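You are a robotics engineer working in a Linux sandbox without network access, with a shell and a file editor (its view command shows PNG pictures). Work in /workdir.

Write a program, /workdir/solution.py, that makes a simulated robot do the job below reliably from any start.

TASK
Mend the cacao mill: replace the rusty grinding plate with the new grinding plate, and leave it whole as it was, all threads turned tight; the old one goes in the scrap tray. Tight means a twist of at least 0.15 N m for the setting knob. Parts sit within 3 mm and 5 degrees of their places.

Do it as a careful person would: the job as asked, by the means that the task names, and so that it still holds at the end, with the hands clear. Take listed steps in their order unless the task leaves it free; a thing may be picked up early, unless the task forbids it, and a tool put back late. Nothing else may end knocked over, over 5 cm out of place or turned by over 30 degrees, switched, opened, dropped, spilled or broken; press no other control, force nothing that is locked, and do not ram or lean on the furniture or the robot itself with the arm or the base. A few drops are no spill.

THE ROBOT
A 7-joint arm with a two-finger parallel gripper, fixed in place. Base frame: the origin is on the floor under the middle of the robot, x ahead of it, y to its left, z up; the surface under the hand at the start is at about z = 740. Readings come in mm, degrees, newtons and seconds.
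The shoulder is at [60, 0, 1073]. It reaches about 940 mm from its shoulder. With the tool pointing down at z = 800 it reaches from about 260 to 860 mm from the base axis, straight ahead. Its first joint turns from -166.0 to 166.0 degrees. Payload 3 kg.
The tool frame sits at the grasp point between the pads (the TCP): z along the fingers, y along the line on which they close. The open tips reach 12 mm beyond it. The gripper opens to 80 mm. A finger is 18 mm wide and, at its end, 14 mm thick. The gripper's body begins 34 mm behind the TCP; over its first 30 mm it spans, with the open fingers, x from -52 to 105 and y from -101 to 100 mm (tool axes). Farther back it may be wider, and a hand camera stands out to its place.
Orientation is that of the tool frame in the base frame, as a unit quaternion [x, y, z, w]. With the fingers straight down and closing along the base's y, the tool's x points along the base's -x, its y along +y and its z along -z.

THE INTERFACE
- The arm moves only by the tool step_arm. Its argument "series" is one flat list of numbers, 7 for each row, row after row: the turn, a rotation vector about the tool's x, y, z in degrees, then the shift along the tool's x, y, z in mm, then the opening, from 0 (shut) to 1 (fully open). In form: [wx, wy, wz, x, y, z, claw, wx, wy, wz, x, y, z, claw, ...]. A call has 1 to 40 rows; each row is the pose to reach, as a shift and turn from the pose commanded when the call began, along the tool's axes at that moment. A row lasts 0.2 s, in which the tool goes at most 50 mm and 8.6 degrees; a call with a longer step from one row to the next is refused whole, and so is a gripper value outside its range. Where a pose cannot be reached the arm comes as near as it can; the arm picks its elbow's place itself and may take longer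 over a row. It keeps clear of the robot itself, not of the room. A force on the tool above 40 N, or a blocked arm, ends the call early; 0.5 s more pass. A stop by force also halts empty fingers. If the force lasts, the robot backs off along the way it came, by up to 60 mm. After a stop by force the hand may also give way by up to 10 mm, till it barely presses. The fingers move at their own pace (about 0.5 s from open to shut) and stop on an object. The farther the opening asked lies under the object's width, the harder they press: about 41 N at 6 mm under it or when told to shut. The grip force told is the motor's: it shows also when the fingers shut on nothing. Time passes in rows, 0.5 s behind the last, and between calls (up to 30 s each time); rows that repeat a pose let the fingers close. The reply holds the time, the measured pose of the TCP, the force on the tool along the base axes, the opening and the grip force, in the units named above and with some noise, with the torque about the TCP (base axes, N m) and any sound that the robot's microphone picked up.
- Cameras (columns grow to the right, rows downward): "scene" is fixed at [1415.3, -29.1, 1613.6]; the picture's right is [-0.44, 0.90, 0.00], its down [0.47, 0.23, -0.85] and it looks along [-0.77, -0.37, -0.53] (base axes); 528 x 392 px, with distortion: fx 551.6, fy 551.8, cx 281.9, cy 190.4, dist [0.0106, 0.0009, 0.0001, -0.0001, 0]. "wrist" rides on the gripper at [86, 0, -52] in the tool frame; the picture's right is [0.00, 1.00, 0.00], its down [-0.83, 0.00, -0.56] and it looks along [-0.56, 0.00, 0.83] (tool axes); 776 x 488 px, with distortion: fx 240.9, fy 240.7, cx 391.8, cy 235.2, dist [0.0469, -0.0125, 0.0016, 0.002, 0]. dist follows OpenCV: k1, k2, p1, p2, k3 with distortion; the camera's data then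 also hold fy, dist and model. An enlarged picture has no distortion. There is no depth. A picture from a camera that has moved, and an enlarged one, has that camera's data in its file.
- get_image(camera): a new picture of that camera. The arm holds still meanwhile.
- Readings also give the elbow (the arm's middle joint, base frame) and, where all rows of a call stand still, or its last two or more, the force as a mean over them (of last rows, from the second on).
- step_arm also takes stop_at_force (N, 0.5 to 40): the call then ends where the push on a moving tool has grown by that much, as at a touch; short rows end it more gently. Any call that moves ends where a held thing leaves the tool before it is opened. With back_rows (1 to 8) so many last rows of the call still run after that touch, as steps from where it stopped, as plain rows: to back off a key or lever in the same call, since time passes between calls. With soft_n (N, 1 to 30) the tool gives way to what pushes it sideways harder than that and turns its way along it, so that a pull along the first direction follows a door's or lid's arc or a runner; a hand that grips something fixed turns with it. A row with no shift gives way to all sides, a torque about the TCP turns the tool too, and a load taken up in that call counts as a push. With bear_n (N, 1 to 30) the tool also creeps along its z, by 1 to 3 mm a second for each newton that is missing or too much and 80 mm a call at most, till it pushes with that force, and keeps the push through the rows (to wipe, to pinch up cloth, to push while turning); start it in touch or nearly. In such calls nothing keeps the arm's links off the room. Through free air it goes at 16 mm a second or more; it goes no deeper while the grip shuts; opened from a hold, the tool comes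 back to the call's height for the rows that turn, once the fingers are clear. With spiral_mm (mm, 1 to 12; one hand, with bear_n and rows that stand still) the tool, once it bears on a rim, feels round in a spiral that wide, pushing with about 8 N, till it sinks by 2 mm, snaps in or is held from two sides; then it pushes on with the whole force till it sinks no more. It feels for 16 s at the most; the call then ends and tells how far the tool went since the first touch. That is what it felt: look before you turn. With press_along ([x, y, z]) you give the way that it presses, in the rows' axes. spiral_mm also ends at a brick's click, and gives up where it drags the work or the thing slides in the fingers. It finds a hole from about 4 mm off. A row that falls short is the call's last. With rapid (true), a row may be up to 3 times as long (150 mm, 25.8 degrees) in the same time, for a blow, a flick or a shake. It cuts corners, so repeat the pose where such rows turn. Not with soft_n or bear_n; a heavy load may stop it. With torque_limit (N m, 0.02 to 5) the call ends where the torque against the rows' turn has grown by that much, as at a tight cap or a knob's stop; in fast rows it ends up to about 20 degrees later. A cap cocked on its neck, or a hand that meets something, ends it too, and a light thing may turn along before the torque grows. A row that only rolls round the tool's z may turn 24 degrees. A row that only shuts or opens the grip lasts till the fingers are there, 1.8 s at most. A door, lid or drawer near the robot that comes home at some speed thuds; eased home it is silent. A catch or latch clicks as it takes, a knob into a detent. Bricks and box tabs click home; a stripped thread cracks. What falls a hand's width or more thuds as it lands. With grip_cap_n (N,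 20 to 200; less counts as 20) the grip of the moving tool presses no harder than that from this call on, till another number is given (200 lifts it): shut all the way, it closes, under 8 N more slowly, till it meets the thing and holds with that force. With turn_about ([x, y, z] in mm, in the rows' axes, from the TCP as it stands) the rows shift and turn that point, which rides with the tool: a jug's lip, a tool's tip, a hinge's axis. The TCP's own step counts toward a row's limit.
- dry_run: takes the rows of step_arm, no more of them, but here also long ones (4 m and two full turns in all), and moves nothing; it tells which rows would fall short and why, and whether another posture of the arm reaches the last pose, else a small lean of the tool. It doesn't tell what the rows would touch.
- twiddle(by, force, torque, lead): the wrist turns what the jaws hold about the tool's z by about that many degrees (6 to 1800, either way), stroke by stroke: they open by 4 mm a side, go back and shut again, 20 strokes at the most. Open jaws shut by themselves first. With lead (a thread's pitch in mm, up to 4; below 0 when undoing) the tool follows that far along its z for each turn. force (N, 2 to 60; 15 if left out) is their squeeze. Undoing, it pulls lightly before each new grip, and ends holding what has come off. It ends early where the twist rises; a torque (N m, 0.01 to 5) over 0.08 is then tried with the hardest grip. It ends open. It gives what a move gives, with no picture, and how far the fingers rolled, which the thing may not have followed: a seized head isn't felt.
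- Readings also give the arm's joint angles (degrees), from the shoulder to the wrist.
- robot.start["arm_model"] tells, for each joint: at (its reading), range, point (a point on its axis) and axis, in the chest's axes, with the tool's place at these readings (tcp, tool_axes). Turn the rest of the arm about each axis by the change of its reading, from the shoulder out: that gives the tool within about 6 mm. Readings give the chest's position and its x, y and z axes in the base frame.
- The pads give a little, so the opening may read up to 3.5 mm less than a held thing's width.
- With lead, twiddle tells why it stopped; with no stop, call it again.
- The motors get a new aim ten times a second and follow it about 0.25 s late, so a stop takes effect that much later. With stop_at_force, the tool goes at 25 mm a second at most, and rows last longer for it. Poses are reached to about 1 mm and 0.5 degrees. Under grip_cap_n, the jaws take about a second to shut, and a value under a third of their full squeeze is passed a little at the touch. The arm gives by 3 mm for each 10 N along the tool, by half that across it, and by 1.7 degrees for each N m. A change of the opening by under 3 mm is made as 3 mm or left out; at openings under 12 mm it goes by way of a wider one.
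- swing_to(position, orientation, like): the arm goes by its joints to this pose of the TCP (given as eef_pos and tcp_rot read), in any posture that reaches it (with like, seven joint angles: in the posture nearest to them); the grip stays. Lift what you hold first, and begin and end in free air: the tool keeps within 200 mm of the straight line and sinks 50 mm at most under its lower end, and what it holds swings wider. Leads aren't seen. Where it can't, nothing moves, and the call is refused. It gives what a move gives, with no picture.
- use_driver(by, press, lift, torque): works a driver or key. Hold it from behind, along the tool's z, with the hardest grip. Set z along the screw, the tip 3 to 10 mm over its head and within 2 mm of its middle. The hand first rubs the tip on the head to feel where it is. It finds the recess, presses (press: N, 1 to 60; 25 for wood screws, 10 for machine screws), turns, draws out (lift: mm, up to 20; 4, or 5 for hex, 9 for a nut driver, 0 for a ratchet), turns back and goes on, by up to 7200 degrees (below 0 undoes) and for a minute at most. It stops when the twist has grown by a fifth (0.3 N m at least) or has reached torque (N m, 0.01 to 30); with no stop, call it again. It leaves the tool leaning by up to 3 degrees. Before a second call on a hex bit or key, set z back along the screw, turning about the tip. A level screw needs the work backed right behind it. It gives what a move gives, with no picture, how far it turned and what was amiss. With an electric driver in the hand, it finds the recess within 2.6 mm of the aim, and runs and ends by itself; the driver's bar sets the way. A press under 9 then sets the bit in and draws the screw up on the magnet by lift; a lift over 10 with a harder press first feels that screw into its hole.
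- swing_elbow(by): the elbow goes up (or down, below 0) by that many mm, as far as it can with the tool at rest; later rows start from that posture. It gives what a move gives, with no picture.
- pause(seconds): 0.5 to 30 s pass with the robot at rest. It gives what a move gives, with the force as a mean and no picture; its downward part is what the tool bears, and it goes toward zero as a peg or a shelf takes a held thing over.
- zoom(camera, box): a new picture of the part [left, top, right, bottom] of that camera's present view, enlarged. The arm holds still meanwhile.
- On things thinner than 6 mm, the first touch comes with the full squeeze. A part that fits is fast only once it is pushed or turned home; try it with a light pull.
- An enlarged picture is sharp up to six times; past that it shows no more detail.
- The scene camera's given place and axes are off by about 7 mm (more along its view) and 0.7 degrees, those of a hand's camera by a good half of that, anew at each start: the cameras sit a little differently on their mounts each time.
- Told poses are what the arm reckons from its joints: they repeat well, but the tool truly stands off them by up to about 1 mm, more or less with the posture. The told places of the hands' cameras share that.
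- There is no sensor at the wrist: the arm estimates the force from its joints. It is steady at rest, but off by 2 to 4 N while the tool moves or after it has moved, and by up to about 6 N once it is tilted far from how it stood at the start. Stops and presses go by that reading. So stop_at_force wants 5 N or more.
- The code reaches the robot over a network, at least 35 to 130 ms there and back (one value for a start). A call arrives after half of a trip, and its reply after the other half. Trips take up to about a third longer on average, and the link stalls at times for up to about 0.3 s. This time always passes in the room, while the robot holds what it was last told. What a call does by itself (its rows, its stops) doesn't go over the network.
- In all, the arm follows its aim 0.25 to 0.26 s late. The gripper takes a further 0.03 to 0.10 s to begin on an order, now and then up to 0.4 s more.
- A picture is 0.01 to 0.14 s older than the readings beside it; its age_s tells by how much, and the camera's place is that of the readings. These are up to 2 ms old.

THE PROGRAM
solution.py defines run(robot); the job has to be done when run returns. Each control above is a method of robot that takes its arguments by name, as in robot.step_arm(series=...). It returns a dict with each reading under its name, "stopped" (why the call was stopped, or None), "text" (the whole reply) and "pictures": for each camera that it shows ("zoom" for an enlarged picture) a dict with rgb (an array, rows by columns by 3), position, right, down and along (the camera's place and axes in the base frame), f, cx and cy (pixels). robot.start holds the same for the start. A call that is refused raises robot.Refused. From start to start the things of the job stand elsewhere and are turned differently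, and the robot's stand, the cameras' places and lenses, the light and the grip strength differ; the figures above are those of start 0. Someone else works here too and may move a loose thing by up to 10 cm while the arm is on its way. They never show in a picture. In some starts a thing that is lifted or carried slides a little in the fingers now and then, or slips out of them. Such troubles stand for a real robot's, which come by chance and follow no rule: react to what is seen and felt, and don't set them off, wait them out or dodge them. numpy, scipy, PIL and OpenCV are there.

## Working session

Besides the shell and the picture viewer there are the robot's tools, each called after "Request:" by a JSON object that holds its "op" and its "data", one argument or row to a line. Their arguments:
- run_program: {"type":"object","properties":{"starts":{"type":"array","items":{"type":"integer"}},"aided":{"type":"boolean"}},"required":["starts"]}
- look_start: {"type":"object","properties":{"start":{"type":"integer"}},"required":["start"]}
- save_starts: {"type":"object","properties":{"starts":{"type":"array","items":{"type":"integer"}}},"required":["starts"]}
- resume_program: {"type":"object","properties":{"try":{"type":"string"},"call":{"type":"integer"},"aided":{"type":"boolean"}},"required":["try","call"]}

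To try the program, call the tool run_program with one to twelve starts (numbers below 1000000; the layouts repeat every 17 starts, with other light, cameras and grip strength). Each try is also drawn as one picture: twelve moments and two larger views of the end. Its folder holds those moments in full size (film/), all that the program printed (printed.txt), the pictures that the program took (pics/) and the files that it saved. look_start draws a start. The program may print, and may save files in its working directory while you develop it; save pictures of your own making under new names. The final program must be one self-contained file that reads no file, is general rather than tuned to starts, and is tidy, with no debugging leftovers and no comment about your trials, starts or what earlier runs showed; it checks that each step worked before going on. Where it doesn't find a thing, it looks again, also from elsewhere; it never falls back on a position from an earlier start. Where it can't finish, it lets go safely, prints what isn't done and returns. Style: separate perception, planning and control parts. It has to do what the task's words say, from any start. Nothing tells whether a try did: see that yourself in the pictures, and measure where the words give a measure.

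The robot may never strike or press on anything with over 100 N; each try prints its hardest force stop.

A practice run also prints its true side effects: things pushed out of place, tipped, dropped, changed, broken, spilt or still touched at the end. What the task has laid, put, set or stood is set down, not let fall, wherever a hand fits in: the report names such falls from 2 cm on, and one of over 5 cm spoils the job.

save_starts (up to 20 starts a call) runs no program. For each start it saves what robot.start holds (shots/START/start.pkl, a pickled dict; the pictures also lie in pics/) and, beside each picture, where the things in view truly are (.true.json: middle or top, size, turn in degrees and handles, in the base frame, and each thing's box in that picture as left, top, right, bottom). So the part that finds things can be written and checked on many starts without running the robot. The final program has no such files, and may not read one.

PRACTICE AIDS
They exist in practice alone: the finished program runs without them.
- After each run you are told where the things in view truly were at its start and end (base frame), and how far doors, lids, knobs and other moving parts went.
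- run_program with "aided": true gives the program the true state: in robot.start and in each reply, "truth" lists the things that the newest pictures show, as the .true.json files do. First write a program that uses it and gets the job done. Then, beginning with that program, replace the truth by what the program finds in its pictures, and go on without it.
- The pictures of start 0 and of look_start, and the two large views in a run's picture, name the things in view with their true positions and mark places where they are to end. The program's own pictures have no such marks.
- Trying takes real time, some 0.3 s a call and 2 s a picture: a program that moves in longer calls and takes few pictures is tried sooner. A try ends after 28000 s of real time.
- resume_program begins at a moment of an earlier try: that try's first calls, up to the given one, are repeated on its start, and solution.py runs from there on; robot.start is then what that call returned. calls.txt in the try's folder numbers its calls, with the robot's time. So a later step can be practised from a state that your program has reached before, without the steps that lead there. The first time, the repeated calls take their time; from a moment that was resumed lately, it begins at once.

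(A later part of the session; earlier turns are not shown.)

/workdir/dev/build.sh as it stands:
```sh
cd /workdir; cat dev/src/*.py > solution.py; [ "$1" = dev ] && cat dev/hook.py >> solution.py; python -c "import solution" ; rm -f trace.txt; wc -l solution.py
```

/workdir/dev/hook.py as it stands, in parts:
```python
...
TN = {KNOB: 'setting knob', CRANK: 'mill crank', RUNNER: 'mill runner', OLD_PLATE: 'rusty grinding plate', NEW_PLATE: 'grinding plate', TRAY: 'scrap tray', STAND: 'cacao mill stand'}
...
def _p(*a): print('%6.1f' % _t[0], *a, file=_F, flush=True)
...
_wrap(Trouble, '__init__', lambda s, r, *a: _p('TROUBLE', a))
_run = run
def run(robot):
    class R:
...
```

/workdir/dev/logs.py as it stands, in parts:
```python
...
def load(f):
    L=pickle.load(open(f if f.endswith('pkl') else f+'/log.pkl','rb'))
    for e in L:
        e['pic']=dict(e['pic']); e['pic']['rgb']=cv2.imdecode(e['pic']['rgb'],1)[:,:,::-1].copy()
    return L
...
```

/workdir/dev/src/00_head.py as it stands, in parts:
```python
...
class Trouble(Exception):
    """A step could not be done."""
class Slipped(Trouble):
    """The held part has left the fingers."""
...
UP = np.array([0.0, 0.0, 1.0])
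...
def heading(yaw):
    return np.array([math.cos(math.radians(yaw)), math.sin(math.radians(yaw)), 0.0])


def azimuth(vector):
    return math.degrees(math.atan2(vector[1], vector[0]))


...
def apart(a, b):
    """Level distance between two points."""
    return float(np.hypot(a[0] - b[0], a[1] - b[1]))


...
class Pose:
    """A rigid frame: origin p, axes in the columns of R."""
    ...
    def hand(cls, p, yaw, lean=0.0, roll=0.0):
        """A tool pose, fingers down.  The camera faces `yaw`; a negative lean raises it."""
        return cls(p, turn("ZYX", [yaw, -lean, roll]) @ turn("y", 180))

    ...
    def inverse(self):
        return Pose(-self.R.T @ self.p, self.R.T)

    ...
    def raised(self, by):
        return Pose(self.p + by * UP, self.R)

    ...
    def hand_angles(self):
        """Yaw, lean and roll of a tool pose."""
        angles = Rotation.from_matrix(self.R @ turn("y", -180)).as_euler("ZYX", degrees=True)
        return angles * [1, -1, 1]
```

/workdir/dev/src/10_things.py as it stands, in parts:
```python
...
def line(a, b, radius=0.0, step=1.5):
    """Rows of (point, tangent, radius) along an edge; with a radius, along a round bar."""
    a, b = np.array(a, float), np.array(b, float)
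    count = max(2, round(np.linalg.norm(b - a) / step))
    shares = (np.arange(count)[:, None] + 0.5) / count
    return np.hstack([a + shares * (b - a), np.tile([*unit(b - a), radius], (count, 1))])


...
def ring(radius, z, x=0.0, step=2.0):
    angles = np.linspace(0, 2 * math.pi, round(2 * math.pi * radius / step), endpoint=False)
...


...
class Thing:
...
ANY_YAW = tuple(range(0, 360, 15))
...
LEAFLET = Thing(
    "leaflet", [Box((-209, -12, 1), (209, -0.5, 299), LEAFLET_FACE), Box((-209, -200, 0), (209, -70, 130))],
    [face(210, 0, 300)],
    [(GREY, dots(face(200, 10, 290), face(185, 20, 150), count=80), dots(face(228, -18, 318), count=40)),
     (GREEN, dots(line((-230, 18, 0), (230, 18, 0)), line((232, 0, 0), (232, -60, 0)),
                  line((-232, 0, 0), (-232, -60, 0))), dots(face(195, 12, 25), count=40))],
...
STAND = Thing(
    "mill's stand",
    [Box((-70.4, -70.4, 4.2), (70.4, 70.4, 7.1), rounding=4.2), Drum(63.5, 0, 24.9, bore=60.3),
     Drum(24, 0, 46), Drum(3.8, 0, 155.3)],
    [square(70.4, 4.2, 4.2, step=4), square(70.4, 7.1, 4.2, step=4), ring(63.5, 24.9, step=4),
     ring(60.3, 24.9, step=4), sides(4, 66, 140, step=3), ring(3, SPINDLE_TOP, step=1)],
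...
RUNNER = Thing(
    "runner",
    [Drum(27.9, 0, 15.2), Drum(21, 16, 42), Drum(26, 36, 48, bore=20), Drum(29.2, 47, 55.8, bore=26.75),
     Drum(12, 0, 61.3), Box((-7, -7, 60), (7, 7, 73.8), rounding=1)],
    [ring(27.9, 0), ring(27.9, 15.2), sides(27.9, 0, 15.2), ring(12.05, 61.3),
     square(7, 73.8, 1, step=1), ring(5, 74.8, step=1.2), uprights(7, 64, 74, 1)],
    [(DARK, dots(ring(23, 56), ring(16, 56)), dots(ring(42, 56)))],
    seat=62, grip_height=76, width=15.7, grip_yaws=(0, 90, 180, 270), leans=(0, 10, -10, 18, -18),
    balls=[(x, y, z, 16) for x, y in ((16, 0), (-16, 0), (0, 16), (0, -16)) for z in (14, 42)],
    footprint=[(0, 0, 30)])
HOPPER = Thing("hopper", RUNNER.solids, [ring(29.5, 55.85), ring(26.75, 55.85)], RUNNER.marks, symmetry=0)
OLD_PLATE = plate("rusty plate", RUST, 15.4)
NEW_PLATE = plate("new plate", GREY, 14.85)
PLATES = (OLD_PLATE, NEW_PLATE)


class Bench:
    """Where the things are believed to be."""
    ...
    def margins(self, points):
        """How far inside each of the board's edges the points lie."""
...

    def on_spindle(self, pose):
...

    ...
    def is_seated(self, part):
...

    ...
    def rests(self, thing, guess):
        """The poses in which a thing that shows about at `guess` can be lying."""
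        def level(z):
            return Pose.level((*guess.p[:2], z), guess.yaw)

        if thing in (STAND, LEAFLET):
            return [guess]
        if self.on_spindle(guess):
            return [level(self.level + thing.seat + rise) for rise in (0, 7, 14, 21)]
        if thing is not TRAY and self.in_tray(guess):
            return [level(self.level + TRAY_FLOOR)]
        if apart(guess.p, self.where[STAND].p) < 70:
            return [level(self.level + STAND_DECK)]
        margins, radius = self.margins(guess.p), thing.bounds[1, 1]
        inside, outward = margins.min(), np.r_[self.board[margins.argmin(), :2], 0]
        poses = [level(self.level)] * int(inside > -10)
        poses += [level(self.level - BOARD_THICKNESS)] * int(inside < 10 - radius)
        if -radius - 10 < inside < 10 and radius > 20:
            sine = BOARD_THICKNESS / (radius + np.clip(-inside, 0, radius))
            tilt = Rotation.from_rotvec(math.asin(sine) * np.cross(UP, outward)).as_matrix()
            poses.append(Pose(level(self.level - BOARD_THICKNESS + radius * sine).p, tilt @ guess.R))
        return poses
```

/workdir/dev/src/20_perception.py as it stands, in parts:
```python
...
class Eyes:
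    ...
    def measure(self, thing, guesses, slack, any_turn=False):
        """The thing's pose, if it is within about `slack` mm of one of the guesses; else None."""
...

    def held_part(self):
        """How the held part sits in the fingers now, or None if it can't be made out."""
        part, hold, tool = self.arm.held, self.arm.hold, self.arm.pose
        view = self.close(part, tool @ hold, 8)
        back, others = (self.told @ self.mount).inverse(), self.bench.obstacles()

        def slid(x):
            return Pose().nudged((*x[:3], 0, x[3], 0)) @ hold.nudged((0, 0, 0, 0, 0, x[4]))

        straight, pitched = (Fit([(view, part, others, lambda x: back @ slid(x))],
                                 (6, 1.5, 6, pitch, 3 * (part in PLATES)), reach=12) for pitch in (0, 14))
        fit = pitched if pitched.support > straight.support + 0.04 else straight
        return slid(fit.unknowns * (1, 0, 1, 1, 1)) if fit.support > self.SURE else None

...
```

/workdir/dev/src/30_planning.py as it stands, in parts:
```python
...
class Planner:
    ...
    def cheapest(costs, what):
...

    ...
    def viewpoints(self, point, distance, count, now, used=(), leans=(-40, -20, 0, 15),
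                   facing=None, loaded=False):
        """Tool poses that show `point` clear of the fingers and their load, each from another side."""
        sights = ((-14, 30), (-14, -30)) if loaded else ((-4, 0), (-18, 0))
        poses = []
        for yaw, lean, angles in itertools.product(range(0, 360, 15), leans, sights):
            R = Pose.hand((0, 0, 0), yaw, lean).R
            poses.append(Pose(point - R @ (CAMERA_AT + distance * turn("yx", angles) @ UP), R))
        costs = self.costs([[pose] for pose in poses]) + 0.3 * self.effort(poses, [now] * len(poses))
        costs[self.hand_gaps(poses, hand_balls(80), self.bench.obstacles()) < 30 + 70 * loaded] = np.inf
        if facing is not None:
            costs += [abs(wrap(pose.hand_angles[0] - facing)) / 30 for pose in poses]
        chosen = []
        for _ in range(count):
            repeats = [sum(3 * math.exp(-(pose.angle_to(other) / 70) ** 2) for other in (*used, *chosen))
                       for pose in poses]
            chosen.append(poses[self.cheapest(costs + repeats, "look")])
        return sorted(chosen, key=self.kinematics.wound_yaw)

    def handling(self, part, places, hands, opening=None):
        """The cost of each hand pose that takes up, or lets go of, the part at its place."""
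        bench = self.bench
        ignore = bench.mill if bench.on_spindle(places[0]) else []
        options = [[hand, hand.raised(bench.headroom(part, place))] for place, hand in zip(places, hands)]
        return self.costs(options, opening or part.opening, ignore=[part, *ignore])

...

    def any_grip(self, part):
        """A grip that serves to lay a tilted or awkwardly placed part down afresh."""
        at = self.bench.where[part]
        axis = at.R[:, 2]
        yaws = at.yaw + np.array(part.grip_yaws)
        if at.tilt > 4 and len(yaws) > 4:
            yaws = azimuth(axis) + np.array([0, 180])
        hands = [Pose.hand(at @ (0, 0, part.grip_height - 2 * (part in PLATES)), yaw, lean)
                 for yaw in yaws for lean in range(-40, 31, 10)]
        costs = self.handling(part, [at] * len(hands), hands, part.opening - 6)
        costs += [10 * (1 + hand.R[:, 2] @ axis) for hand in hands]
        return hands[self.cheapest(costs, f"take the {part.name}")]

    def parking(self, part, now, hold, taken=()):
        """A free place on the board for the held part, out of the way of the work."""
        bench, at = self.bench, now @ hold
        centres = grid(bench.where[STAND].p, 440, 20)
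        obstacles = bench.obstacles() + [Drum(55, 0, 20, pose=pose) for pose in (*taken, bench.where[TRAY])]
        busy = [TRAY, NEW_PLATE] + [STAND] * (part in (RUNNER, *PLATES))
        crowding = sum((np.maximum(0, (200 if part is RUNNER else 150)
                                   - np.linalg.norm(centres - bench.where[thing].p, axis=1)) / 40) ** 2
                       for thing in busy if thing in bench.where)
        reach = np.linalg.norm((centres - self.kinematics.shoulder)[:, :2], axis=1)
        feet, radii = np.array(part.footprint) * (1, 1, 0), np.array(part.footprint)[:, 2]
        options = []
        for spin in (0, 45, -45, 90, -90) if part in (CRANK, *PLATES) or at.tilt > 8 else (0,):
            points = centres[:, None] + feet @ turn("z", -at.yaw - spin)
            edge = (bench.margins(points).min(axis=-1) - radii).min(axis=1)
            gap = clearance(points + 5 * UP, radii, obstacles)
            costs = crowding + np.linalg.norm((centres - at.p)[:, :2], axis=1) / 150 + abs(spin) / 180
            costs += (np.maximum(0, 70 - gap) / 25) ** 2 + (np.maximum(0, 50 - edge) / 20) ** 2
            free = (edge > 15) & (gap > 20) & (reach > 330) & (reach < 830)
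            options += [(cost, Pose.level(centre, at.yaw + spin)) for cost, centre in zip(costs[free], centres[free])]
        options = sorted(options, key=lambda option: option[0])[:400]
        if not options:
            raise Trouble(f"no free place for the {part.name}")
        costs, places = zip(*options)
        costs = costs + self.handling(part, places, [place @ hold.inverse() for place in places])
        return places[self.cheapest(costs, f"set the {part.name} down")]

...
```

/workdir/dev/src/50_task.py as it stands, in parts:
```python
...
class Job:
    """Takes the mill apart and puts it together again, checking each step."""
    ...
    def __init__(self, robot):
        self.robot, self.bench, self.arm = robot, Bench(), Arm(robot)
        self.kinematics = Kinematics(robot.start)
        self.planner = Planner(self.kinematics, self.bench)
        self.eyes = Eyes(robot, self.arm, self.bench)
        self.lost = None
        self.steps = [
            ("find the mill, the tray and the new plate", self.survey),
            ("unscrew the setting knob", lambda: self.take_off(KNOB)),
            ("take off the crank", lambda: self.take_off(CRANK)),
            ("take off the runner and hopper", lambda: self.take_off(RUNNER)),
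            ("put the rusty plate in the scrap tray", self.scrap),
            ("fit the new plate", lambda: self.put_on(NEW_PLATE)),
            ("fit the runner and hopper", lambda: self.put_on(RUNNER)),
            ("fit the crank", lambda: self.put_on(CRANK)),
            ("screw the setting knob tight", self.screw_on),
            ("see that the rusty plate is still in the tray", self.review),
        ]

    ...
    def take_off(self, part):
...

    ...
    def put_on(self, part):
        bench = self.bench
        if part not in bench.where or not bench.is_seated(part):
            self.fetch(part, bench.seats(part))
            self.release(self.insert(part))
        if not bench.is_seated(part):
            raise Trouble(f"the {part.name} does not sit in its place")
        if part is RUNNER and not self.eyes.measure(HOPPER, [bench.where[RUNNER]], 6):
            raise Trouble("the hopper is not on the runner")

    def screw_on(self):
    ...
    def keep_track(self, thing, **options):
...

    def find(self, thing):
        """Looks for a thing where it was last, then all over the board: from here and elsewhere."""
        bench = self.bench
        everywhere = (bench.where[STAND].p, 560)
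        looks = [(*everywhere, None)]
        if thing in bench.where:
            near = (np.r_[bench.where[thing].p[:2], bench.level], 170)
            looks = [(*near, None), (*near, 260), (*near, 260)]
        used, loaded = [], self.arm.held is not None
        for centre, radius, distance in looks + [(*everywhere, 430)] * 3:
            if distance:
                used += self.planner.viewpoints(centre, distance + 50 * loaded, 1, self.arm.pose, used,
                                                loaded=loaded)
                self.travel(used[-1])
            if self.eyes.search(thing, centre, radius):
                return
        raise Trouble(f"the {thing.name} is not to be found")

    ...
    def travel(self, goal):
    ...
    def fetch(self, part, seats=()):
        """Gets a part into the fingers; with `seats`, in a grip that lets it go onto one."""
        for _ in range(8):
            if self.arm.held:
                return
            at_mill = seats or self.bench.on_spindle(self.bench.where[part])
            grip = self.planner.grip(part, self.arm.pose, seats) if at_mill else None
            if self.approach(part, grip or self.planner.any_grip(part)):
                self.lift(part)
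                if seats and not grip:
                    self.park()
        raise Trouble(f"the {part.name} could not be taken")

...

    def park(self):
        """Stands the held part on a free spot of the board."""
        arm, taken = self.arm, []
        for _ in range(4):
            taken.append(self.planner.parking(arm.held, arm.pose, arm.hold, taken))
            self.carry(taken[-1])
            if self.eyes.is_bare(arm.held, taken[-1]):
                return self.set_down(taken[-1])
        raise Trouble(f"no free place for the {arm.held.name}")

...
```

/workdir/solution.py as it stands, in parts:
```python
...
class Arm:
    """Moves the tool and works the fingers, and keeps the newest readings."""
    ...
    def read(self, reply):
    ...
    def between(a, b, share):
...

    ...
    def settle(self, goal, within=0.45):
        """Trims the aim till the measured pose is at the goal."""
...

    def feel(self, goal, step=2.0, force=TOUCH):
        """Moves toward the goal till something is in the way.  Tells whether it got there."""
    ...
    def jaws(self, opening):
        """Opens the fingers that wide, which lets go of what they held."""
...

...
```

```bash
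cd /workdir && python - <<'E'
p='dev/src/10_things.py'; s=open(p).read()
s=s.replace("seat=62, grip_height=76,","seat=62, grip_height=77.5,")
s=s.replace('''HOPPER = Thing("hopper", RUNNER.solids, [ring(29.5, 55.85), ring(26.75, 55.85)], RUNNER.marks, symmetry=0)
''','''HOPPER = Thing(
    "hopper", RUNNER.solids, [ring(29.5, 55.85), ring(26.75, 55.85)], RUNNER.marks,
    symmetry=0, grip_height=54, width=59, grip_yaws=ANY_YAW)
COCKED = [Pose(3 * heading(yaw) + 3 * UP, tipped(yaw, 9.5)) for yaw in range(0, 360, 45)]
''')
s=s.replace('''            tilt = Rotation.from_rotvec(math.asin(sine) * np.cross(UP, outward)).as_matrix()
''','''            tilt = tipped(azimuth(outward), math.degrees(math.asin(sine)))
''')
s=s.replace("inside, outward = margins.min(), np.r_[self.board[margins.argmin(), :2], 0]","inside, outward = margins.min(), self.board[margins.argmin()]")
open(p,'w').write(s)

p='dev/src/00_head.py'; s=open(p).read()
s=s.replace('''def azimuth(vector):''','''def tipped(toward, degrees):
    """The turn that tips an upright thing toward a heading."""
    return Rotation.from_rotvec(degrees * heading(toward + 90), degrees=True).as_matrix()


def azimuth(vector):''')
open(p,'w').write(s)

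p='dev/src/20_perception.py'; s=open(p).read()
s=s.replace('''    def held_part(self):''','''    def hopper(self, about):
        """The hopper's pose, straight or cocked on the runner's collar; or None."""
        return self.measure(HOPPER, [about] + [about @ cocked for cocked in COCKED], 4)

    def held_part(self):''')
open(p,'w').write(s)

p='dev/src/30_planning.py'; s=open(p).read()
s=s.replace("        sights = ((-14, 30), (-14, -30)) if loaded else ((-4, 0), (-18, 0))\n","        sights = [(-14, 30), (-14, -30)] if loaded else [(-18, 0)] + [(-4, 0)] * (distance < 400)\n")
s=s.replace("        ignore = bench.mill if bench.on_spindle(places[0]) else []\n","        ignore = bench.mill if bench.on_spindle(places[0]) else [RUNNER] * (part is HOPPER)\n")
old=s[s.index('    def any_grip(self'):s.index('    def parking(self')]
new='''    def any_grip(self, part, at):
        """A grip that serves to lay a tilted or awkwardly placed part down afresh."""
        middle = (0, 0, part.grip_height - 2 * (part in PLATES))
        angles = list(itertools.product(part.grip_yaws, range(-40, 31, 10)))
        hands = [at @ Pose.hand(middle, yaw, lean) for yaw, lean in angles]
        costs = self.handling(part, [at] * len(hands), hands, part.opening - 6)
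        costs += [(lean / 25) ** 2 + abs(hand.hand_angles[2]) / 3 for hand, (_, lean) in zip(hands, angles)]
        return hands[self.cheapest(costs, f"take the {part.name}")]

'''
s=s.replace(old,new)
open(p,'w').write(s)

p='dev/src/50_task.py'; s=open(p).read()
s=s.replace('lambda: self.put_on(RUNNER)),','self.fit_runner),')
s=s.replace('''        if part is RUNNER and not self.eyes.measure(HOPPER, [bench.where[RUNNER]], 6):
            raise Trouble("the hopper is not on the runner")
''','''
    def fit_runner(self):
        """Puts the runner on, and sees to it that the hopper sits straight on it."""
        arm, bench = self.arm, self.bench
        for attempt in range(8):
            if arm.held or bench.where[RUNNER].tilt > 8:
                self.put_on(RUNNER)
            hopper, runner = self.sight_hopper(), bench.where[RUNNER]
            leeway = 2.5 if attempt or bench.on_spindle(runner) else 1.5
            if hopper.tilt < 4 and apart(hopper.p, runner.p) < leeway:
                if bench.is_seated(RUNNER):
                    return
                self.put_on(RUNNER)
            elif bench.on_spindle(runner):
                self.take_off(RUNNER)
            else:
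                self.straighten(hopper)
        raise Trouble("the hopper sits askew")
''')
s=s.replace('''    def find(self, thing):''','''    def sight_hopper(self):
        """The hopper's pose, from a close look at it and the runner."""
        arm, bench, used = self.arm, self.bench, []
        for attempt in range(3):
            if attempt or apart(arm.pose.p, bench.where[RUNNER].p) > 30:
                rim = bench.where[RUNNER] @ (0, 0, HOPPER.grip_height)
                used += self.planner.viewpoints(rim, 170, 1, arm.pose, used)
                self.travel(used[-1])
            self.keep_track(RUNNER)
            hopper = self.eyes.hopper(bench.where[RUNNER])
            if hopper:
                return hopper
        raise Trouble("the hopper is not on the runner")

    def find(self, thing):''')
s=s.replace("        used, loaded = [], self.arm.held is not None\n","        used, loaded = [self.arm.pose], self.arm.held is not None\n")
s=s.replace("looks + [(*everywhere, 430)] * 3:","looks + [(*everywhere, 430)] * 4:")
s=s.replace("grip or self.planner.any_grip(part))","grip or self.planner.any_grip(part, self.bench.where[part]))")
s=s.replace('''    def park(self):''','''    def straighten(self, hopper):
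        """Lifts the hopper off the collar of the parked runner and lowers it onto it squarely."""
        arm, runner = self.arm, self.bench.where[RUNNER]
        grip = self.planner.any_grip(HOPPER, hopper)
        arm.claw = 1.0
        self.travel(grip.raised(Bench.HOVER))
        if not arm.feel(grip, 3):
            raise Trouble("something keeps the fingers from the hopper")
        arm.jaws(HOPPER.width - 4)
        arm.line(arm.aim.raised(10), 3)
        hopper = self.eyes.hopper(runner.raised(10)) or hopper.raised(10)
        home = Pose.level(runner.p, hopper.yaw) @ hopper.inverse() @ arm.pose
        arm.settle(home.raised(10))
        arm.feel(home.raised(-3))
        arm.jaws(arm.FULL_OPENING)
        arm.line(arm.aim.raised(Bench.HOVER))

    def park(self):''')
open(p,'w').write(s)

p='dev/hook.py'; s=open(p).read()
s=s.replace("TC = {","TN[HOPPER] = 'copper hopper'\nTC = {HOPPER: (0, 0, 36), ")
s=s.replace("_run = run\n",'''INJECT = {}
_BY = {t.name: t for t in (*TN, LEAFLET)}
_follow = Arm.follow
def _dropping(s, poses, **o):
    """lets the held part fall on the way, as a test of the recovery"""
    drops = INJECT.get('drops', []); caller = sys._getframe(1).f_code.co_name; poses = list(poses)
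    if drops and s.held and s.held.name == drops[0][0] and caller == 'travel':
        name, skip, radius = drops[0]; axis = _job[0].bench.where[STAND].p
        d = [apart((P @ s.hold).p, axis) for P in poses]
        hit = [k for k in range(len(d)) if (d[k] >= radius if d[0] < d[-1] else d[k] <= radius)]
        if skip: drops[0] = (name, skip - 1, radius)
        elif hit:
            drops.pop(0); part, hold = s.held, s.hold; k = hit[0]
            if k: _follow(s, poses[:k])
            goal = poses[k]
            if k and abs(d[k] - d[k - 1]) > 1: goal = s.between(poses[k - 1], poses[k], (radius - d[k - 1]) / (d[k] - d[k - 1]))
            _follow(s, [goal] * 2); s.held = None; s.claw = min(1, part.opening / 80); _follow(s, [goal] * 5)
            _p('DROPPED', name, (s.pose @ hold).p - axis); s.claw = 0; _follow(s, [s.aim] * 3)
            raise Slipped(part, s.pose @ hold)
    return _follow(s, poses, **o)
Arm.follow = _dropping
_init = Job.__init__
def _restore(s, robot):
    now = robot.start; e = INJECT.get('entry')
    if e: robot.start = dict(INJECT['start']); robot.start['pictures'] = {'wrist': dict(INJECT['start']['pictures']['wrist'], rgb=np.zeros((488, 776, 3), np.uint8))}
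    _init(s, robot); _job.append(s)
    if e:
        if 'eef_pos' not in now: now = robot.pause(seconds=0.5)
        s.arm.read(now); s.arm.aim = s.arm.pose; s.arm.claw = 0 if e['held'] else s.arm.opening / 80
        b = s.bench; b.where = {_BY[n]: Pose(*P) for n, P in e['where'].items()}; b.board, b.level, b.crank_turn = e['board'], e['level'], INJECT['crank_turn']
        s.eyes.mount, s.eyes.cast = Pose(*e['mount']), e['cast']
        if e['held']: s.arm.held, s.arm.hold = _BY[e['held'][0]], Pose(*e['held'][1:])
        s.lost = _BY.get(INJECT.get('lost')); s.steps = s.steps[INJECT['steps'][0]:INJECT['steps'][1]]
Job.__init__ = _restore
_run = run
''')
open(p,'w').write(s)
E
cat > dev/inject.py <<'E'
"""dev build with a logged state and test drops:  inject.py "dict(run=..., entry=..., steps=(a,b), lost=..., drops=[(name, skip, radius)])" """
import sys,os,pickle,glob,base64,numpy as np
os.system('sh /workdir/dev/build.sh dev'); c=eval(sys.argv[1])
if 'run' in c:
    d=glob.glob(f"/workdir/runs/{c['run']}*")[0]; L=pickle.load(open(d+'/log.pkl','rb')); e=L[c['entry']]
    st=pickle.load(open(f"/workdir/shots/{d.split('start')[-1]}/start.pkl",'rb')); w=dict(st['pictures']['wrist']); w.pop('rgb'); st['pictures']={'wrist':w}; st.pop('truth',0)
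    f=next(x for x in L if x['board'] is not None and x['held'] is None and 'new plate' in x['where'])['where']
    yaw=lambda R:np.degrees(np.arctan2(R[1,0],R[0,0]))
    c.update(entry={k:v for k,v in e.items() if k not in('pic','truth')},start=st,crank_turn=yaw(f['crank'][1])-yaw(f["mill's stand"][1])+0.7)
open('/workdir/solution.py','a').write("import base64\nINJECT.update(pickle.loads(base64.b64decode(%r)))\n"%base64.b64encode(pickle.dumps(c)))
E
sed -i 's/^TC={/TC={HOPPER:(0,0,36),/' dev/tr.py
python dev/inject.py "dict(run='018_start110',entry=93,steps=(6,7),lost='runner')"
```

```text
1812 solution.py
```

Request:
{"op": "resume_program", "data": {
  "try": "018_start110",
  "call": 303,
  "aided": true
}}

```text
start 110: the program ran to its end; ended at 625 s after 50 calls; force stops 0; side effects: none; picture: runs/020_start110/film.png
truly, at the start (base frame, mm): grinding plate middle [370.0, 575.0, 760.0], turned 169.0 degrees; mill runner middle [150.0, 652.0, 851.0], turned -45.0 degrees; copper hopper middle [150.0, 652.0, 850.0], turned -45.0 degrees; mill crank middle [178.0, 624.0, 898.0], turned -45.0 degrees; setting knob middle [150.0, 652.0, 905.0], turned -45.0 degrees; rusty grinding plate middle [150.0, 652.0, 806.0], turned -45.0 degrees; scrap top [320.0, 426.0, 756.0], turned -45.0 degrees; scrap tray middle [320.0, 426.0, 762.0], turned -45.0 degrees; cacao mill stand middle [150.0, 652.0, 830.0], turned -45.0 degrees; cacao mill work board middle [122.0, 624.0, 746.0], turned -45.0 degrees
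truly, at the end (base frame, mm): grinding plate middle [149.0, 652.0, 806.0], turned -135.0 degrees; mill runner middle [150.0, 651.0, 851.0], turned -45.0 degrees; copper hopper middle [149.0, 652.0, 850.0], turned -48.0 degrees; mill crank middle [17.0, 584.0, 775.0], turned -45.0 degrees; setting knob middle [-11.0, 712.0, 764.0], turned -29.0 degrees; rusty grinding plate middle [320.0, 425.0, 764.0], turned -90.0 degrees; scrap top [320.0, 426.0, 756.0], turned -45.0 degrees; cacao mill stand middle [150.0, 652.0, 830.0], turned -45.0 degrees; cacao mill work board middle [121.0, 624.0, 746.0], turned -45.0 degrees; leaflet middle [341.0, 907.0, 873.0], turned -37.0 degrees; scrap tray middle [320.0, 426.0, 762.0], turned -45.0 degrees
Done: fit the runner and hopper
```

```bash
cd /workdir && cat $(ls -d runs/* | tail -1)/trace.txt | cut -c1-170 | head -70
```

```text
 553.6 FIND runner
 553.6   measure runner err [-0.5 -1.2 -0.5] yaw -1.1 tilt 0/0 sup 0.78 #1
 556.9   at [-136.5  774.6  937.5] [135.  15.   0.] q [ 80.  54.  35.  69. -24.  52. -22.] gap 200
 556.9   measure runner err [-0.7 -1.2 -0.4] yaw -0.6 tilt 0/0 sup 0.61 #2
 556.9   measure hopper err [-0.3 -1.5 -0.3] yaw -0.0 tilt 9/9 sup 0.92 #3
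 562.2   at [-113.8  737.7  853.2] [47. 10.  0.] q [ 98.  50.  10.  76. -20.  50.  69.] gap 121
 566.0   feel True [0.4 0.4 0.7] [ 0.6  1.8 -0.2]
 569.3   measure hopper err [-0.8 -1.3 -0.6] yaw 0.0 tilt 9/9 sup 0.90 #4
 574.9   feel False [-0.3 -0.1  4. ] [ 1.5 -0.3 -0.3]
 578.0   measure runner err [-0.1 -1.3 -0.4] yaw -0.4 tilt 0/0 sup 0.74 #5
 578.0   measure hopper err [ 0.2 -0.8 -0.7] yaw 0.0 tilt 0/0 sup 0.87 #6
 578.0 FETCH runner
 580.9   at [-107.5  745.4  873.3] [48.  0. -0.] q [ 93.  54.  15.  66. -14.  62.  61.] gap 141
 580.9   measure runner err [-0.1 -1.4 -0.3] yaw -0.6 tilt 0/0 sup 0.74 #7
 585.5   feel True [ 0.4  0.5 -0.2] [ 0.4  0.1 -0.7]
 590.4   measure runner err [-0.3 -1.4 -0.4] yaw 0.0 tilt 0/0 sup 0.76 #8
 597.0   shut 15.9 [ 0.7  0.7 -0.3]
 599.2   held runner err [ 0.3 -1.1 -0.9] yaw 0.2 tilt 0/0 ('slid', array([-0.5,  0. ,  0.2]), 0.0) sup 0.83 #9
 599.2 INSERT runner
 603.9   at [149.7 650.6 997.1] [46.  0.  0.] q [69. 23. 15. 99. -7. 59. 41.] gap 184
 603.9   measure mill's stand err [-0.5 -1.3 -0.6] yaw -0.1 tilt 0/0 sup 0.77 #10
 603.9   held runner err [-0.1 -0.2 -1. ] yaw 0.5 tilt 0/0 ('slid', array([ 0.1,  0. , -0.1]), 0.0) sup 0.83 #11
 619.5   feel False [ 0.3 -0.1  4.9] [ 0.5  1.1 -3.4]
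 623.8   measure runner err [-0.7 -1.   0.2] yaw 1.0 tilt 0/0 sup 0.79 #12
 623.8   measure runner err [-0.6 -1.   0.1] yaw 0.6 tilt 0/0 sup 0.79 #13
 623.8   measure hopper err [-0.2 -1.3 -0.3] yaw -0.0 tilt 0/0 sup 0.93 #14
 623.8 END 9.982049742
```

```bash
cd /workdir; ls; ls runs | tail; wc -l dev/src/*.py; cat dev/build.sh
```

```text
dev
pics
runs
shots
solution.py
start0
017_start22
017_start23
017_start3
017_start9
018_start102
018_start104
018_start106
018_start110
018_start112
020_start110
  127 dev/src/00_head.py
  289 dev/src/10_things.py
  422 dev/src/20_perception.py
  303 dev/src/30_planning.py
  109 dev/src/40_control.py
  467 dev/src/50_task.py
 1717 total
cd /workdir; cat dev/src/*.py > solution.py; [ "$1" = dev ] && cat dev/hook.py >> solution.py; python -c "import solution" ; rm -f trace.txt; wc -l solution.py
```

```bash
cd /workdir; cat dev/src/00_head.py dev/src/10_things.py
```

```text
"""Mend the cacao mill: swap the rusty grinding plate for the new one.

The mill is a stack on a fixed spindle: plate, runner (which carries the hopper), crank and
setting knob.  The upper parts are taken off and parked on the work board, the plates are
exchanged with the hand leaning so that the spindle passes between the gripper and its
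camera, and the stack is rebuilt.  Lengths are in mm, angles in degrees, forces in N.
"""
import contextlib
import functools
import itertools
import math
from dataclasses import dataclass, field

import cv2
import numpy as np
from scipy.spatial import ConvexHull
from scipy.spatial.transform import Rotation


class Trouble(Exception):
    """A step could not be done."""


class Slipped(Trouble):
    """The held part has left the fingers."""

    def __init__(self, part, pose):
        super().__init__(f"the {part.name} slipped out of the fingers")
        self.part, self.pose = part, pose


# =============================================================================================
# Geometry
# =============================================================================================

UP = np.array([0.0, 0.0, 1.0])


def turn(axis, degrees):
    return Rotation.from_euler(axis, degrees, degrees=True).as_matrix()


def wrap(angle, period=360.0):
    return (angle + period / 2) % period - period / 2


def heading(yaw):
    return np.array([math.cos(math.radians(yaw)), math.sin(math.radians(yaw)), 0.0])


def tipped(toward, degrees):
    """The turn that tips an upright thing toward a heading."""
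    return Rotation.from_rotvec(degrees * heading(toward + 90), degrees=True).as_matrix()


def azimuth(vector):
    return math.degrees(math.atan2(vector[1], vector[0]))


def unit(vectors):
    return vectors / np.maximum(np.linalg.norm(vectors, axis=-1, keepdims=True), 1e-9)


def apart(a, b):
    """Level distance between two points."""
    return float(np.hypot(a[0] - b[0], a[1] - b[1]))


def grid(centre, radius, step):
    """Points on a level disc."""
    ticks = np.arange(-radius, radius + 1, step)
    points = np.array([(x, y, 0) for x in ticks for y in ticks], float)
    return centre + points[np.hypot(points[:, 0], points[:, 1]) <= radius]


class Pose:
    """A rigid frame: origin p, axes in the columns of R."""

    def __init__(self, p=(0, 0, 0), R=None):
        self.p = np.array(p, float)
        self.R = np.eye(3) if R is None else np.array(R, float)

    @classmethod
    def level(cls, p, yaw):
        return cls(p, turn("z", yaw))

    @classmethod
    def hand(cls, p, yaw, lean=0.0, roll=0.0):
        """A tool pose, fingers down.  The camera faces `yaw`; a negative lean raises it."""
        return cls(p, turn("ZYX", [yaw, -lean, roll]) @ turn("y", 180))

    def __matmul__(self, other):
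        if isinstance(other, Pose):
            return Pose(self.p + self.R @ other.p, self.R @ other.R)
        return np.asarray(other, float) @ self.R.T + self.p

    def inverse(self):
        return Pose(-self.R.T @ self.p, self.R.T)

    def shifted(self, by):
        return Pose(self.p + by, self.R)

    def raised(self, by):
        return Pose(self.p + by * UP, self.R)

    def nudged(self, change):
        """Shifted by (x, y, z) and turned by a rotation vector, both in its own axes."""
        return self @ Pose(change[:3], Rotation.from_rotvec(change[3:], degrees=True).as_matrix())

    def angle_to(self, other):
        return math.degrees(Rotation.from_matrix(self.R.T @ other.R).magnitude())

    @property
    def yaw(self):
        return azimuth(self.R[:, 0])

    @property
    def tilt(self):
        return math.degrees(math.acos(np.clip(self.R[2, 2], -1, 1)))

    @property
    def hand_angles(self):
        """Yaw, lean and roll of a tool pose."""
        angles = Rotation.from_matrix(self.R @ turn("y", -180)).as_euler("ZYX", degrees=True)
        return angles * [1, -1, 1]


class Box:
    """A box, grown by `rounding` on every side."""

    def __init__(self, low, high, pose=Pose(), rounding=0.0):
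        self.low, self.high = np.array(low, float), np.array(high, float)
        self.pose, self.rounding = pose, rounding

    def placed(self, pose):
        return Box(self.low, self.high, pose @ self.pose, self.rounding)

    def corners(self):
        return self.pose @ list(itertools.product(*zip(self.low, self.high)))

    def distance(self, points):
        local = (points - self.pose.p) @ self.pose.R
        out = np.maximum(self.low - local, local - self.high)
        outside = np.linalg.norm(np.maximum(out, 0), axis=-1)
        return outside + np.minimum(out.max(axis=-1), 0) - self.rounding


class Drum:
    """A cylinder about its frame's z, hollow where it has a bore."""

    def __init__(self, radius, bottom, top, bore=0.0, pose=Pose()):
        self.radius, self.bottom, self.top, self.bore, self.pose = radius, bottom, top, bore, pose

    def placed(self, pose):
        return Drum(self.radius, self.bottom, self.top, self.bore, pose @ self.pose)

    def corners(self):
        return self.pose @ dots(ring(self.radius, self.bottom), ring(self.radius, self.top))

    def distance(self, points):
        local = (points - self.pose.p) @ self.pose.R
        r, z = np.hypot(local[..., 0], local[..., 1]), local[..., 2]
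        side = np.maximum(r - self.radius, self.bore - r) if self.bore else r - self.radius
        end = np.maximum(z - self.top, self.bottom - z)
        outside = np.hypot(np.maximum(side, 0), np.maximum(end, 0))
        return outside + np.minimum(np.maximum(side, end), 0)


def line(a, b, radius=0.0, step=1.5):
    """Rows of (point, tangent, radius) along an edge; with a radius, along a round bar."""
    a, b = np.array(a, float), np.array(b, float)
    count = max(2, round(np.linalg.norm(b - a) / step))
    shares = (np.arange(count)[:, None] + 0.5) / count
    return np.hstack([a + shares * (b - a), np.tile([*unit(b - a), radius], (count, 1))])


def square(half, z, radius=0.0, step=1.5):
    corners = [(half, half, z), (-half, half, z), (-half, -half, z), (half, -half, z)]
    return np.vstack([line(corners[k - 1], corners[k], radius, step) for k in range(4)])


def ring(radius, z, x=0.0, step=2.0):
    angles = np.linspace(0, 2 * math.pi, round(2 * math.pi * radius / step), endpoint=False)
    cos, sin, zero = np.cos(angles), np.sin(angles), 0 * angles
    return np.column_stack([x + radius * cos, radius * sin, zero + z, -sin, cos, zero, zero])


def sides(radius, bottom, top, x=0.0, step=1.5):
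    return line((x, 0, bottom), (x, 0, top), radius, step)


def uprights(half, bottom, top, radius):
    return np.vstack([line((x, y, bottom), (x, y, top), radius)
                      for x in (-half, half) for y in (-half, half)])


def dots(*edges, count=24):
    """A few points, spread evenly along the edges."""
    points = np.vstack(edges)[:, :3]
    return points[np.linspace(0, len(points), count, endpoint=False).astype(int)]


# =============================================================================================
# The things of the job.  Each has its origin under its axis, and z up as it sits on the mill.
# =============================================================================================

CAMERA_AT = np.array([86.0, 0.0, -52.0])
TABLE_Z, BOARD_THICKNESS, TRAY_FLOOR, STAND_DECK = 740.0, 12.0, 4.0, 11.0
SPINDLE_TOP, KNOB_THREAD, THREAD_PITCH = 156.0, 7.5, 1.25

# Hues: the logarithms of red and of blue over green; before them, where it counts, that of lightness.
WOOD, GREEN, YELLOW, GREY = (0.17, -0.3), (-0.45, -0.25), (0.1, -0.9), (0.0, 0.03)
RED, RUST, DARK = (0.9, 0.05), (0.5, -0.2), (2.7, 0.2, 0.0)


@dataclass(eq=False)
class Thing:
    name: str
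    solids: list
    edges: list                 # its outline in pictures
    marks: list                 # (hue, points that have it, points that don't)
    symmetry: float = 90.0      # the turn about z that leaves it the same; 0 for any
    seat: float = 0.0           # height of its origin on the mill, over the board
    grip_height: float = 0.0
    width: float = 0.0          # between the fingers
    grip_yaws: tuple = ()
    leans: tuple = (0,)
    balls: list = field(default_factory=list)
    footprint: list = field(default_factory=list)

    def outline(self, eye):
        """Points and tangents of the edges; round bars show theirs where the sight grazes them."""
        rows = np.vstack(self.edges)
        rows = np.vstack([rows, rows[rows[:, 6] > 0] * [1, 1, 1, 1, 1, 1, -1]])
        points, tangents, radii = rows[:, :3], rows[:, 3:6], rows[:, 6:]
        aside = np.cross(tangents, eye - points)
        sine = np.clip(radii / (np.linalg.norm(aside, axis=1, keepdims=True) + 1e-6), -1, 1)
        toward = np.cross(unit(aside), tangents)
        return points + radii * (unit(aside) * np.sqrt(1 - sine ** 2) + toward * sine), tangents

    def placed(self, pose):
        return [solid.placed(pose) for solid in self.solids]

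    def bounds(self):
        """The lowest and the highest corner of a box round it."""
        corners = np.vstack([solid.corners() for solid in self.solids])
        return np.array([corners.min(axis=0), corners.max(axis=0)])

    @property
    def opening(self):
        """How wide the fingers come at it."""
        return min(80.0, self.width + 24)


def plate(name, hue, height):
    return Thing(
        name, [Drum(27.9, 0, height - 0.1)],
        [ring(27.9, 0), ring(27.9, height), sides(27.9, 1, 14), square(9.45, height, step=1)],
        [(hue, dots(ring(18, height), ring(24, height)), dots(ring(42, 6)))],
        seat=46, grip_height=17, width=55.4, grip_yaws=ANY_YAW, leans=(-42,),
        balls=[(x, y, 8, 13) for x, y in ((17, 0), (-17, 0), (0, 17), (0, -17))],
        footprint=[(0, 0, 28)])


def face(half, low, high):
    """The edges of a rectangle on the leaflet's leaning face."""
    corners = LEAFLET_FACE @ [(-half, 0, low), (half, 0, low), (half, 0, high), (-half, 0, high)]
    return np.vstack([line(corners[k - 1], corners[k], step=6) for k in range(4)])


ANY_YAW = tuple(range(0, 360, 15))
LEAFLET_FACE = Pose((0, 0, 0), turn("x", 28))
LEAFLET = Thing(
    "leaflet", [Box((-209, -12, 1), (209, -0.5, 299), LEAFLET_FACE), Box((-209, -200, 0), (209, -70, 130))],
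    [face(210, 0, 300)],
    [(GREY, dots(face(200, 10, 290), face(185, 20, 150), count=80), dots(face(228, -18, 318), count=40)),
     (GREEN, dots(line((-230, 18, 0), (230, 18, 0)), line((232, 0, 0), (232, -60, 0)),
                  line((-232, 0, 0), (-232, -60, 0))), dots(face(195, 12, 25), count=40))],
    symmetry=360)
TRAY = Thing(
    "scrap tray",
    [Box((57.2, -58, 0), (59.8, 58, 19.8), Pose.level((0, 0, 0), side)) for side in range(0, 360, 90)],
    [square(60, 20, step=3), square(57, 20, step=3), square(59, 0, step=3)],
    [(YELLOW, dots(square(52, 8), square(30, 4), count=48), dots(square(76, 8), count=32))])
STAND = Thing(
    "mill's stand",
    [Box((-70.4, -70.4, 4.2), (70.4, 70.4, 7.1), rounding=4.2), Drum(63.5, 0, 24.9, bore=60.3),
     Drum(24, 0, 46), Drum(3.8, 0, 155.3)],
    [square(70.4, 4.2, 4.2, step=4), square(70.4, 7.1, 4.2, step=4), ring(63.5, 24.9, step=4),
     ring(60.3, 24.9, step=4), sides(4, 66, 140, step=3), ring(3, SPINDLE_TOP, step=1)],
    [(GREEN, dots(square(66, 10), ring(50, 11), count=48), dots(square(90, 3), count=32))])
KNOB = Thing(
    "setting knob", [Drum(13.9, 11.4, 22), Drum(12.9, 11.4, 23.9), Drum(12.7, 0, 2.85), Drum(8, 0, 11.4)],
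    [ring(14.2, 11.4, step=1.2), ring(13, 24, step=1.2), sides(14.6, 12.4, 21, step=1),
     ring(13, 0, step=1.2), ring(12.7, 2.85, step=1.2)],
    [(RED, dots(ring(5, 20), ring(9, 18)), dots(ring(28, 16)))],
    symmetry=0, seat=141, grip_height=21, width=28.3, grip_yaws=ANY_YAW,
    balls=[(0, 0, 12, 17)], footprint=[(0, 0, 15)])
CRANK = Thing(
    "crank",
    [Box((-14.55, -14.55, 0.4), (14.55, 14.55, 14.8), rounding=0.4), Box((15, -7.9, 0), (87, 7.9, 5.1)),
     Drum(11.4, 8, 45, pose=Pose((82.1, 0, 0)))],
    [square(14.55, 0.4, 0.4), square(14.55, 14.8, 0.4), square(8.66, 15.2), uprights(14.55, 1, 15, 0.4),
     sides(11.5, 16, 38, 82.1),
     *(line((16, y, z), (84, y, z), step=2.5) for y in (-7.9, 7.9) for z in (0, 5.1))],
    [(GREY, dots(square(12, 14), line((18, -3, 5), (64, -3, 5)), line((18, 3, 5), (64, 3, 5)), count=32),
      dots(line((-20, -27, 5), (64, -20, 5)), line((-20, 27, 5), (64, 20, 5))))],
    symmetry=360, seat=125, grip_height=14, width=29.4, grip_yaws=(0, 180),
    balls=[(0, 0, 12, 20), (30, 0, 5, 10), (55, 0, 5, 10), (81, 0, 10, 15), (81, 0, 35, 15)],
    footprint=[(0, 0, 21), (42, 0, 14), (81, 0, 14)])
RUNNER = Thing(
    "runner",
    [Drum(27.9, 0, 15.2), Drum(21, 16, 42), Drum(26, 36, 48, bore=20), Drum(29.2, 47, 55.8, bore=26.75),
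     Drum(12, 0, 61.3), Box((-7, -7, 60), (7, 7, 73.8), rounding=1)],
    [ring(27.9, 0), ring(27.9, 15.2), sides(27.9, 0, 15.2), ring(12.05, 61.3),
     square(7, 73.8, 1, step=1), ring(5, 74.8, step=1.2), uprights(7, 64, 74, 1)],
    [(DARK, dots(ring(23, 56), ring(16, 56)), dots(ring(42, 56)))],
    seat=62, grip_height=77.5, width=15.7, grip_yaws=(0, 90, 180, 270), leans=(0, 10, -10, 18, -18),
    balls=[(x, y, z, 16) for x, y in ((16, 0), (-16, 0), (0, 16), (0, -16)) for z in (14, 42)],
    footprint=[(0, 0, 30)])
HOPPER = Thing(
    "hopper", RUNNER.solids, [ring(29.5, 55.85), ring(26.75, 55.85)], RUNNER.marks,
    symmetry=0, grip_height=54, width=59, grip_yaws=ANY_YAW)
COCKED = [Pose(3 * heading(yaw) + 3 * UP, tipped(yaw, 9.5)) for yaw in range(0, 360, 45)]
OLD_PLATE = plate("rusty plate", RUST, 15.4)
NEW_PLATE = plate("new plate", GREY, 14.85)
PLATES = (OLD_PLATE, NEW_PLATE)


class Bench:
    """Where the things are believed to be."""

    HOVER = 45.0

    def __init__(self):
        self.where = {}
        self.level = TABLE_Z + BOARD_THICKNESS
        self.board = None           # rows of (outward direction, offset) for the board's edges
        self.crank_turn = 0.0       # how the crank is to stand against the stand

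    @property
    def table(self):
        return Box((-2e3, -2e3, 0), (2e3, 2e3, self.level))

    def obstacles(self, ignore=()):
        return [solid for thing, pose in self.where.items() if thing not in ignore
                for solid in thing.placed(pose)]

    def margins(self, points):
        """How far inside each of the board's edges the points lie."""
        return -(points[..., :2] @ self.board[:, :2].T + self.board[:, 2])

    def on_spindle(self, pose):
        return apart(pose.p, self.where[STAND].p) < 10

    def in_tray(self, pose):
        return TRAY in self.where and np.abs(self.where[TRAY].inverse() @ pose.p)[:2].max() < 45

    @property
    def mill(self):
        """The stand and the parts that are on it."""
        return [thing for thing, pose in self.where.items() if self.on_spindle(pose)]

    def note(self, thing, pose):
        """Takes a new sighting in; the stand carries its parts along."""
        if thing is STAND and STAND in self.where:
            motion = pose @ self.where[STAND].inverse()
            self.where.update({part: motion @ self.where[part] for part in self.mill})
        self.where[thing] = pose

    def seats(self, part):
        """The poses in which a part sits right on the mill."""
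        stand = self.where[STAND]
        yaw = stand.yaw + self.crank_turn
        if part is CRANK and RUNNER in self.where:
            yaw += wrap(self.where[RUNNER].yaw - yaw, 90)
        yaws = [yaw] if part in (CRANK, RUNNER) else stand.yaw + np.arange(0, 360, 90)
        return [Pose.level(stand.p + part.seat * UP, yaw) for yaw in yaws]

    def is_seated(self, part):
        pose = self.where[part]
        return pose.tilt < 8 and self.on_spindle(pose) and any(
            abs(pose.p[2] - seat.p[2]) < 2.5 and (part is KNOB or abs(wrap(pose.yaw - seat.yaw)) < 4)
            for seat in self.seats(part))

    def headroom(self, part, pose):
        """How far a part at this pose has to rise before it may move sideways."""
        if self.on_spindle(pose):
            return max(self.HOVER, self.level + SPINDLE_TOP + 12 - pose.p[2])
        return max(self.HOVER, part.bounds[1, 2] - part.grip_height + 25)

    def rests(self, thing, guess):
        """The poses in which a thing that shows about at `guess` can be lying."""
        def level(z):
            return Pose.level((*guess.p[:2], z), guess.yaw)

        if thing in (STAND, LEAFLET):
            return [guess]
        if self.on_spindle(guess):
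            return [level(self.level + thing.seat + rise) for rise in (0, 7, 14, 21)]
        if thing is not TRAY and self.in_tray(guess):
            return [level(self.level + TRAY_FLOOR)]
        if apart(guess.p, self.where[STAND].p) < 70:
            return [level(self.level + STAND_DECK)]
        margins, radius = self.margins(guess.p), thing.bounds[1, 1]
        inside, outward = margins.min(), self.board[margins.argmin()]
        poses = [level(self.level)] * int(inside > -10)
        poses += [level(self.level - BOARD_THICKNESS)] * int(inside < 10 - radius)
        if -radius - 10 < inside < 10 and radius > 20:
            sine = BOARD_THICKNESS / (radius + np.clip(-inside, 0, radius))
            tilt = tipped(azimuth(outward), math.degrees(math.asin(sine)))
            poses.append(Pose(level(self.level - BOARD_THICKNESS + radius * sine).p, tilt @ guess.R))
        return poses
```

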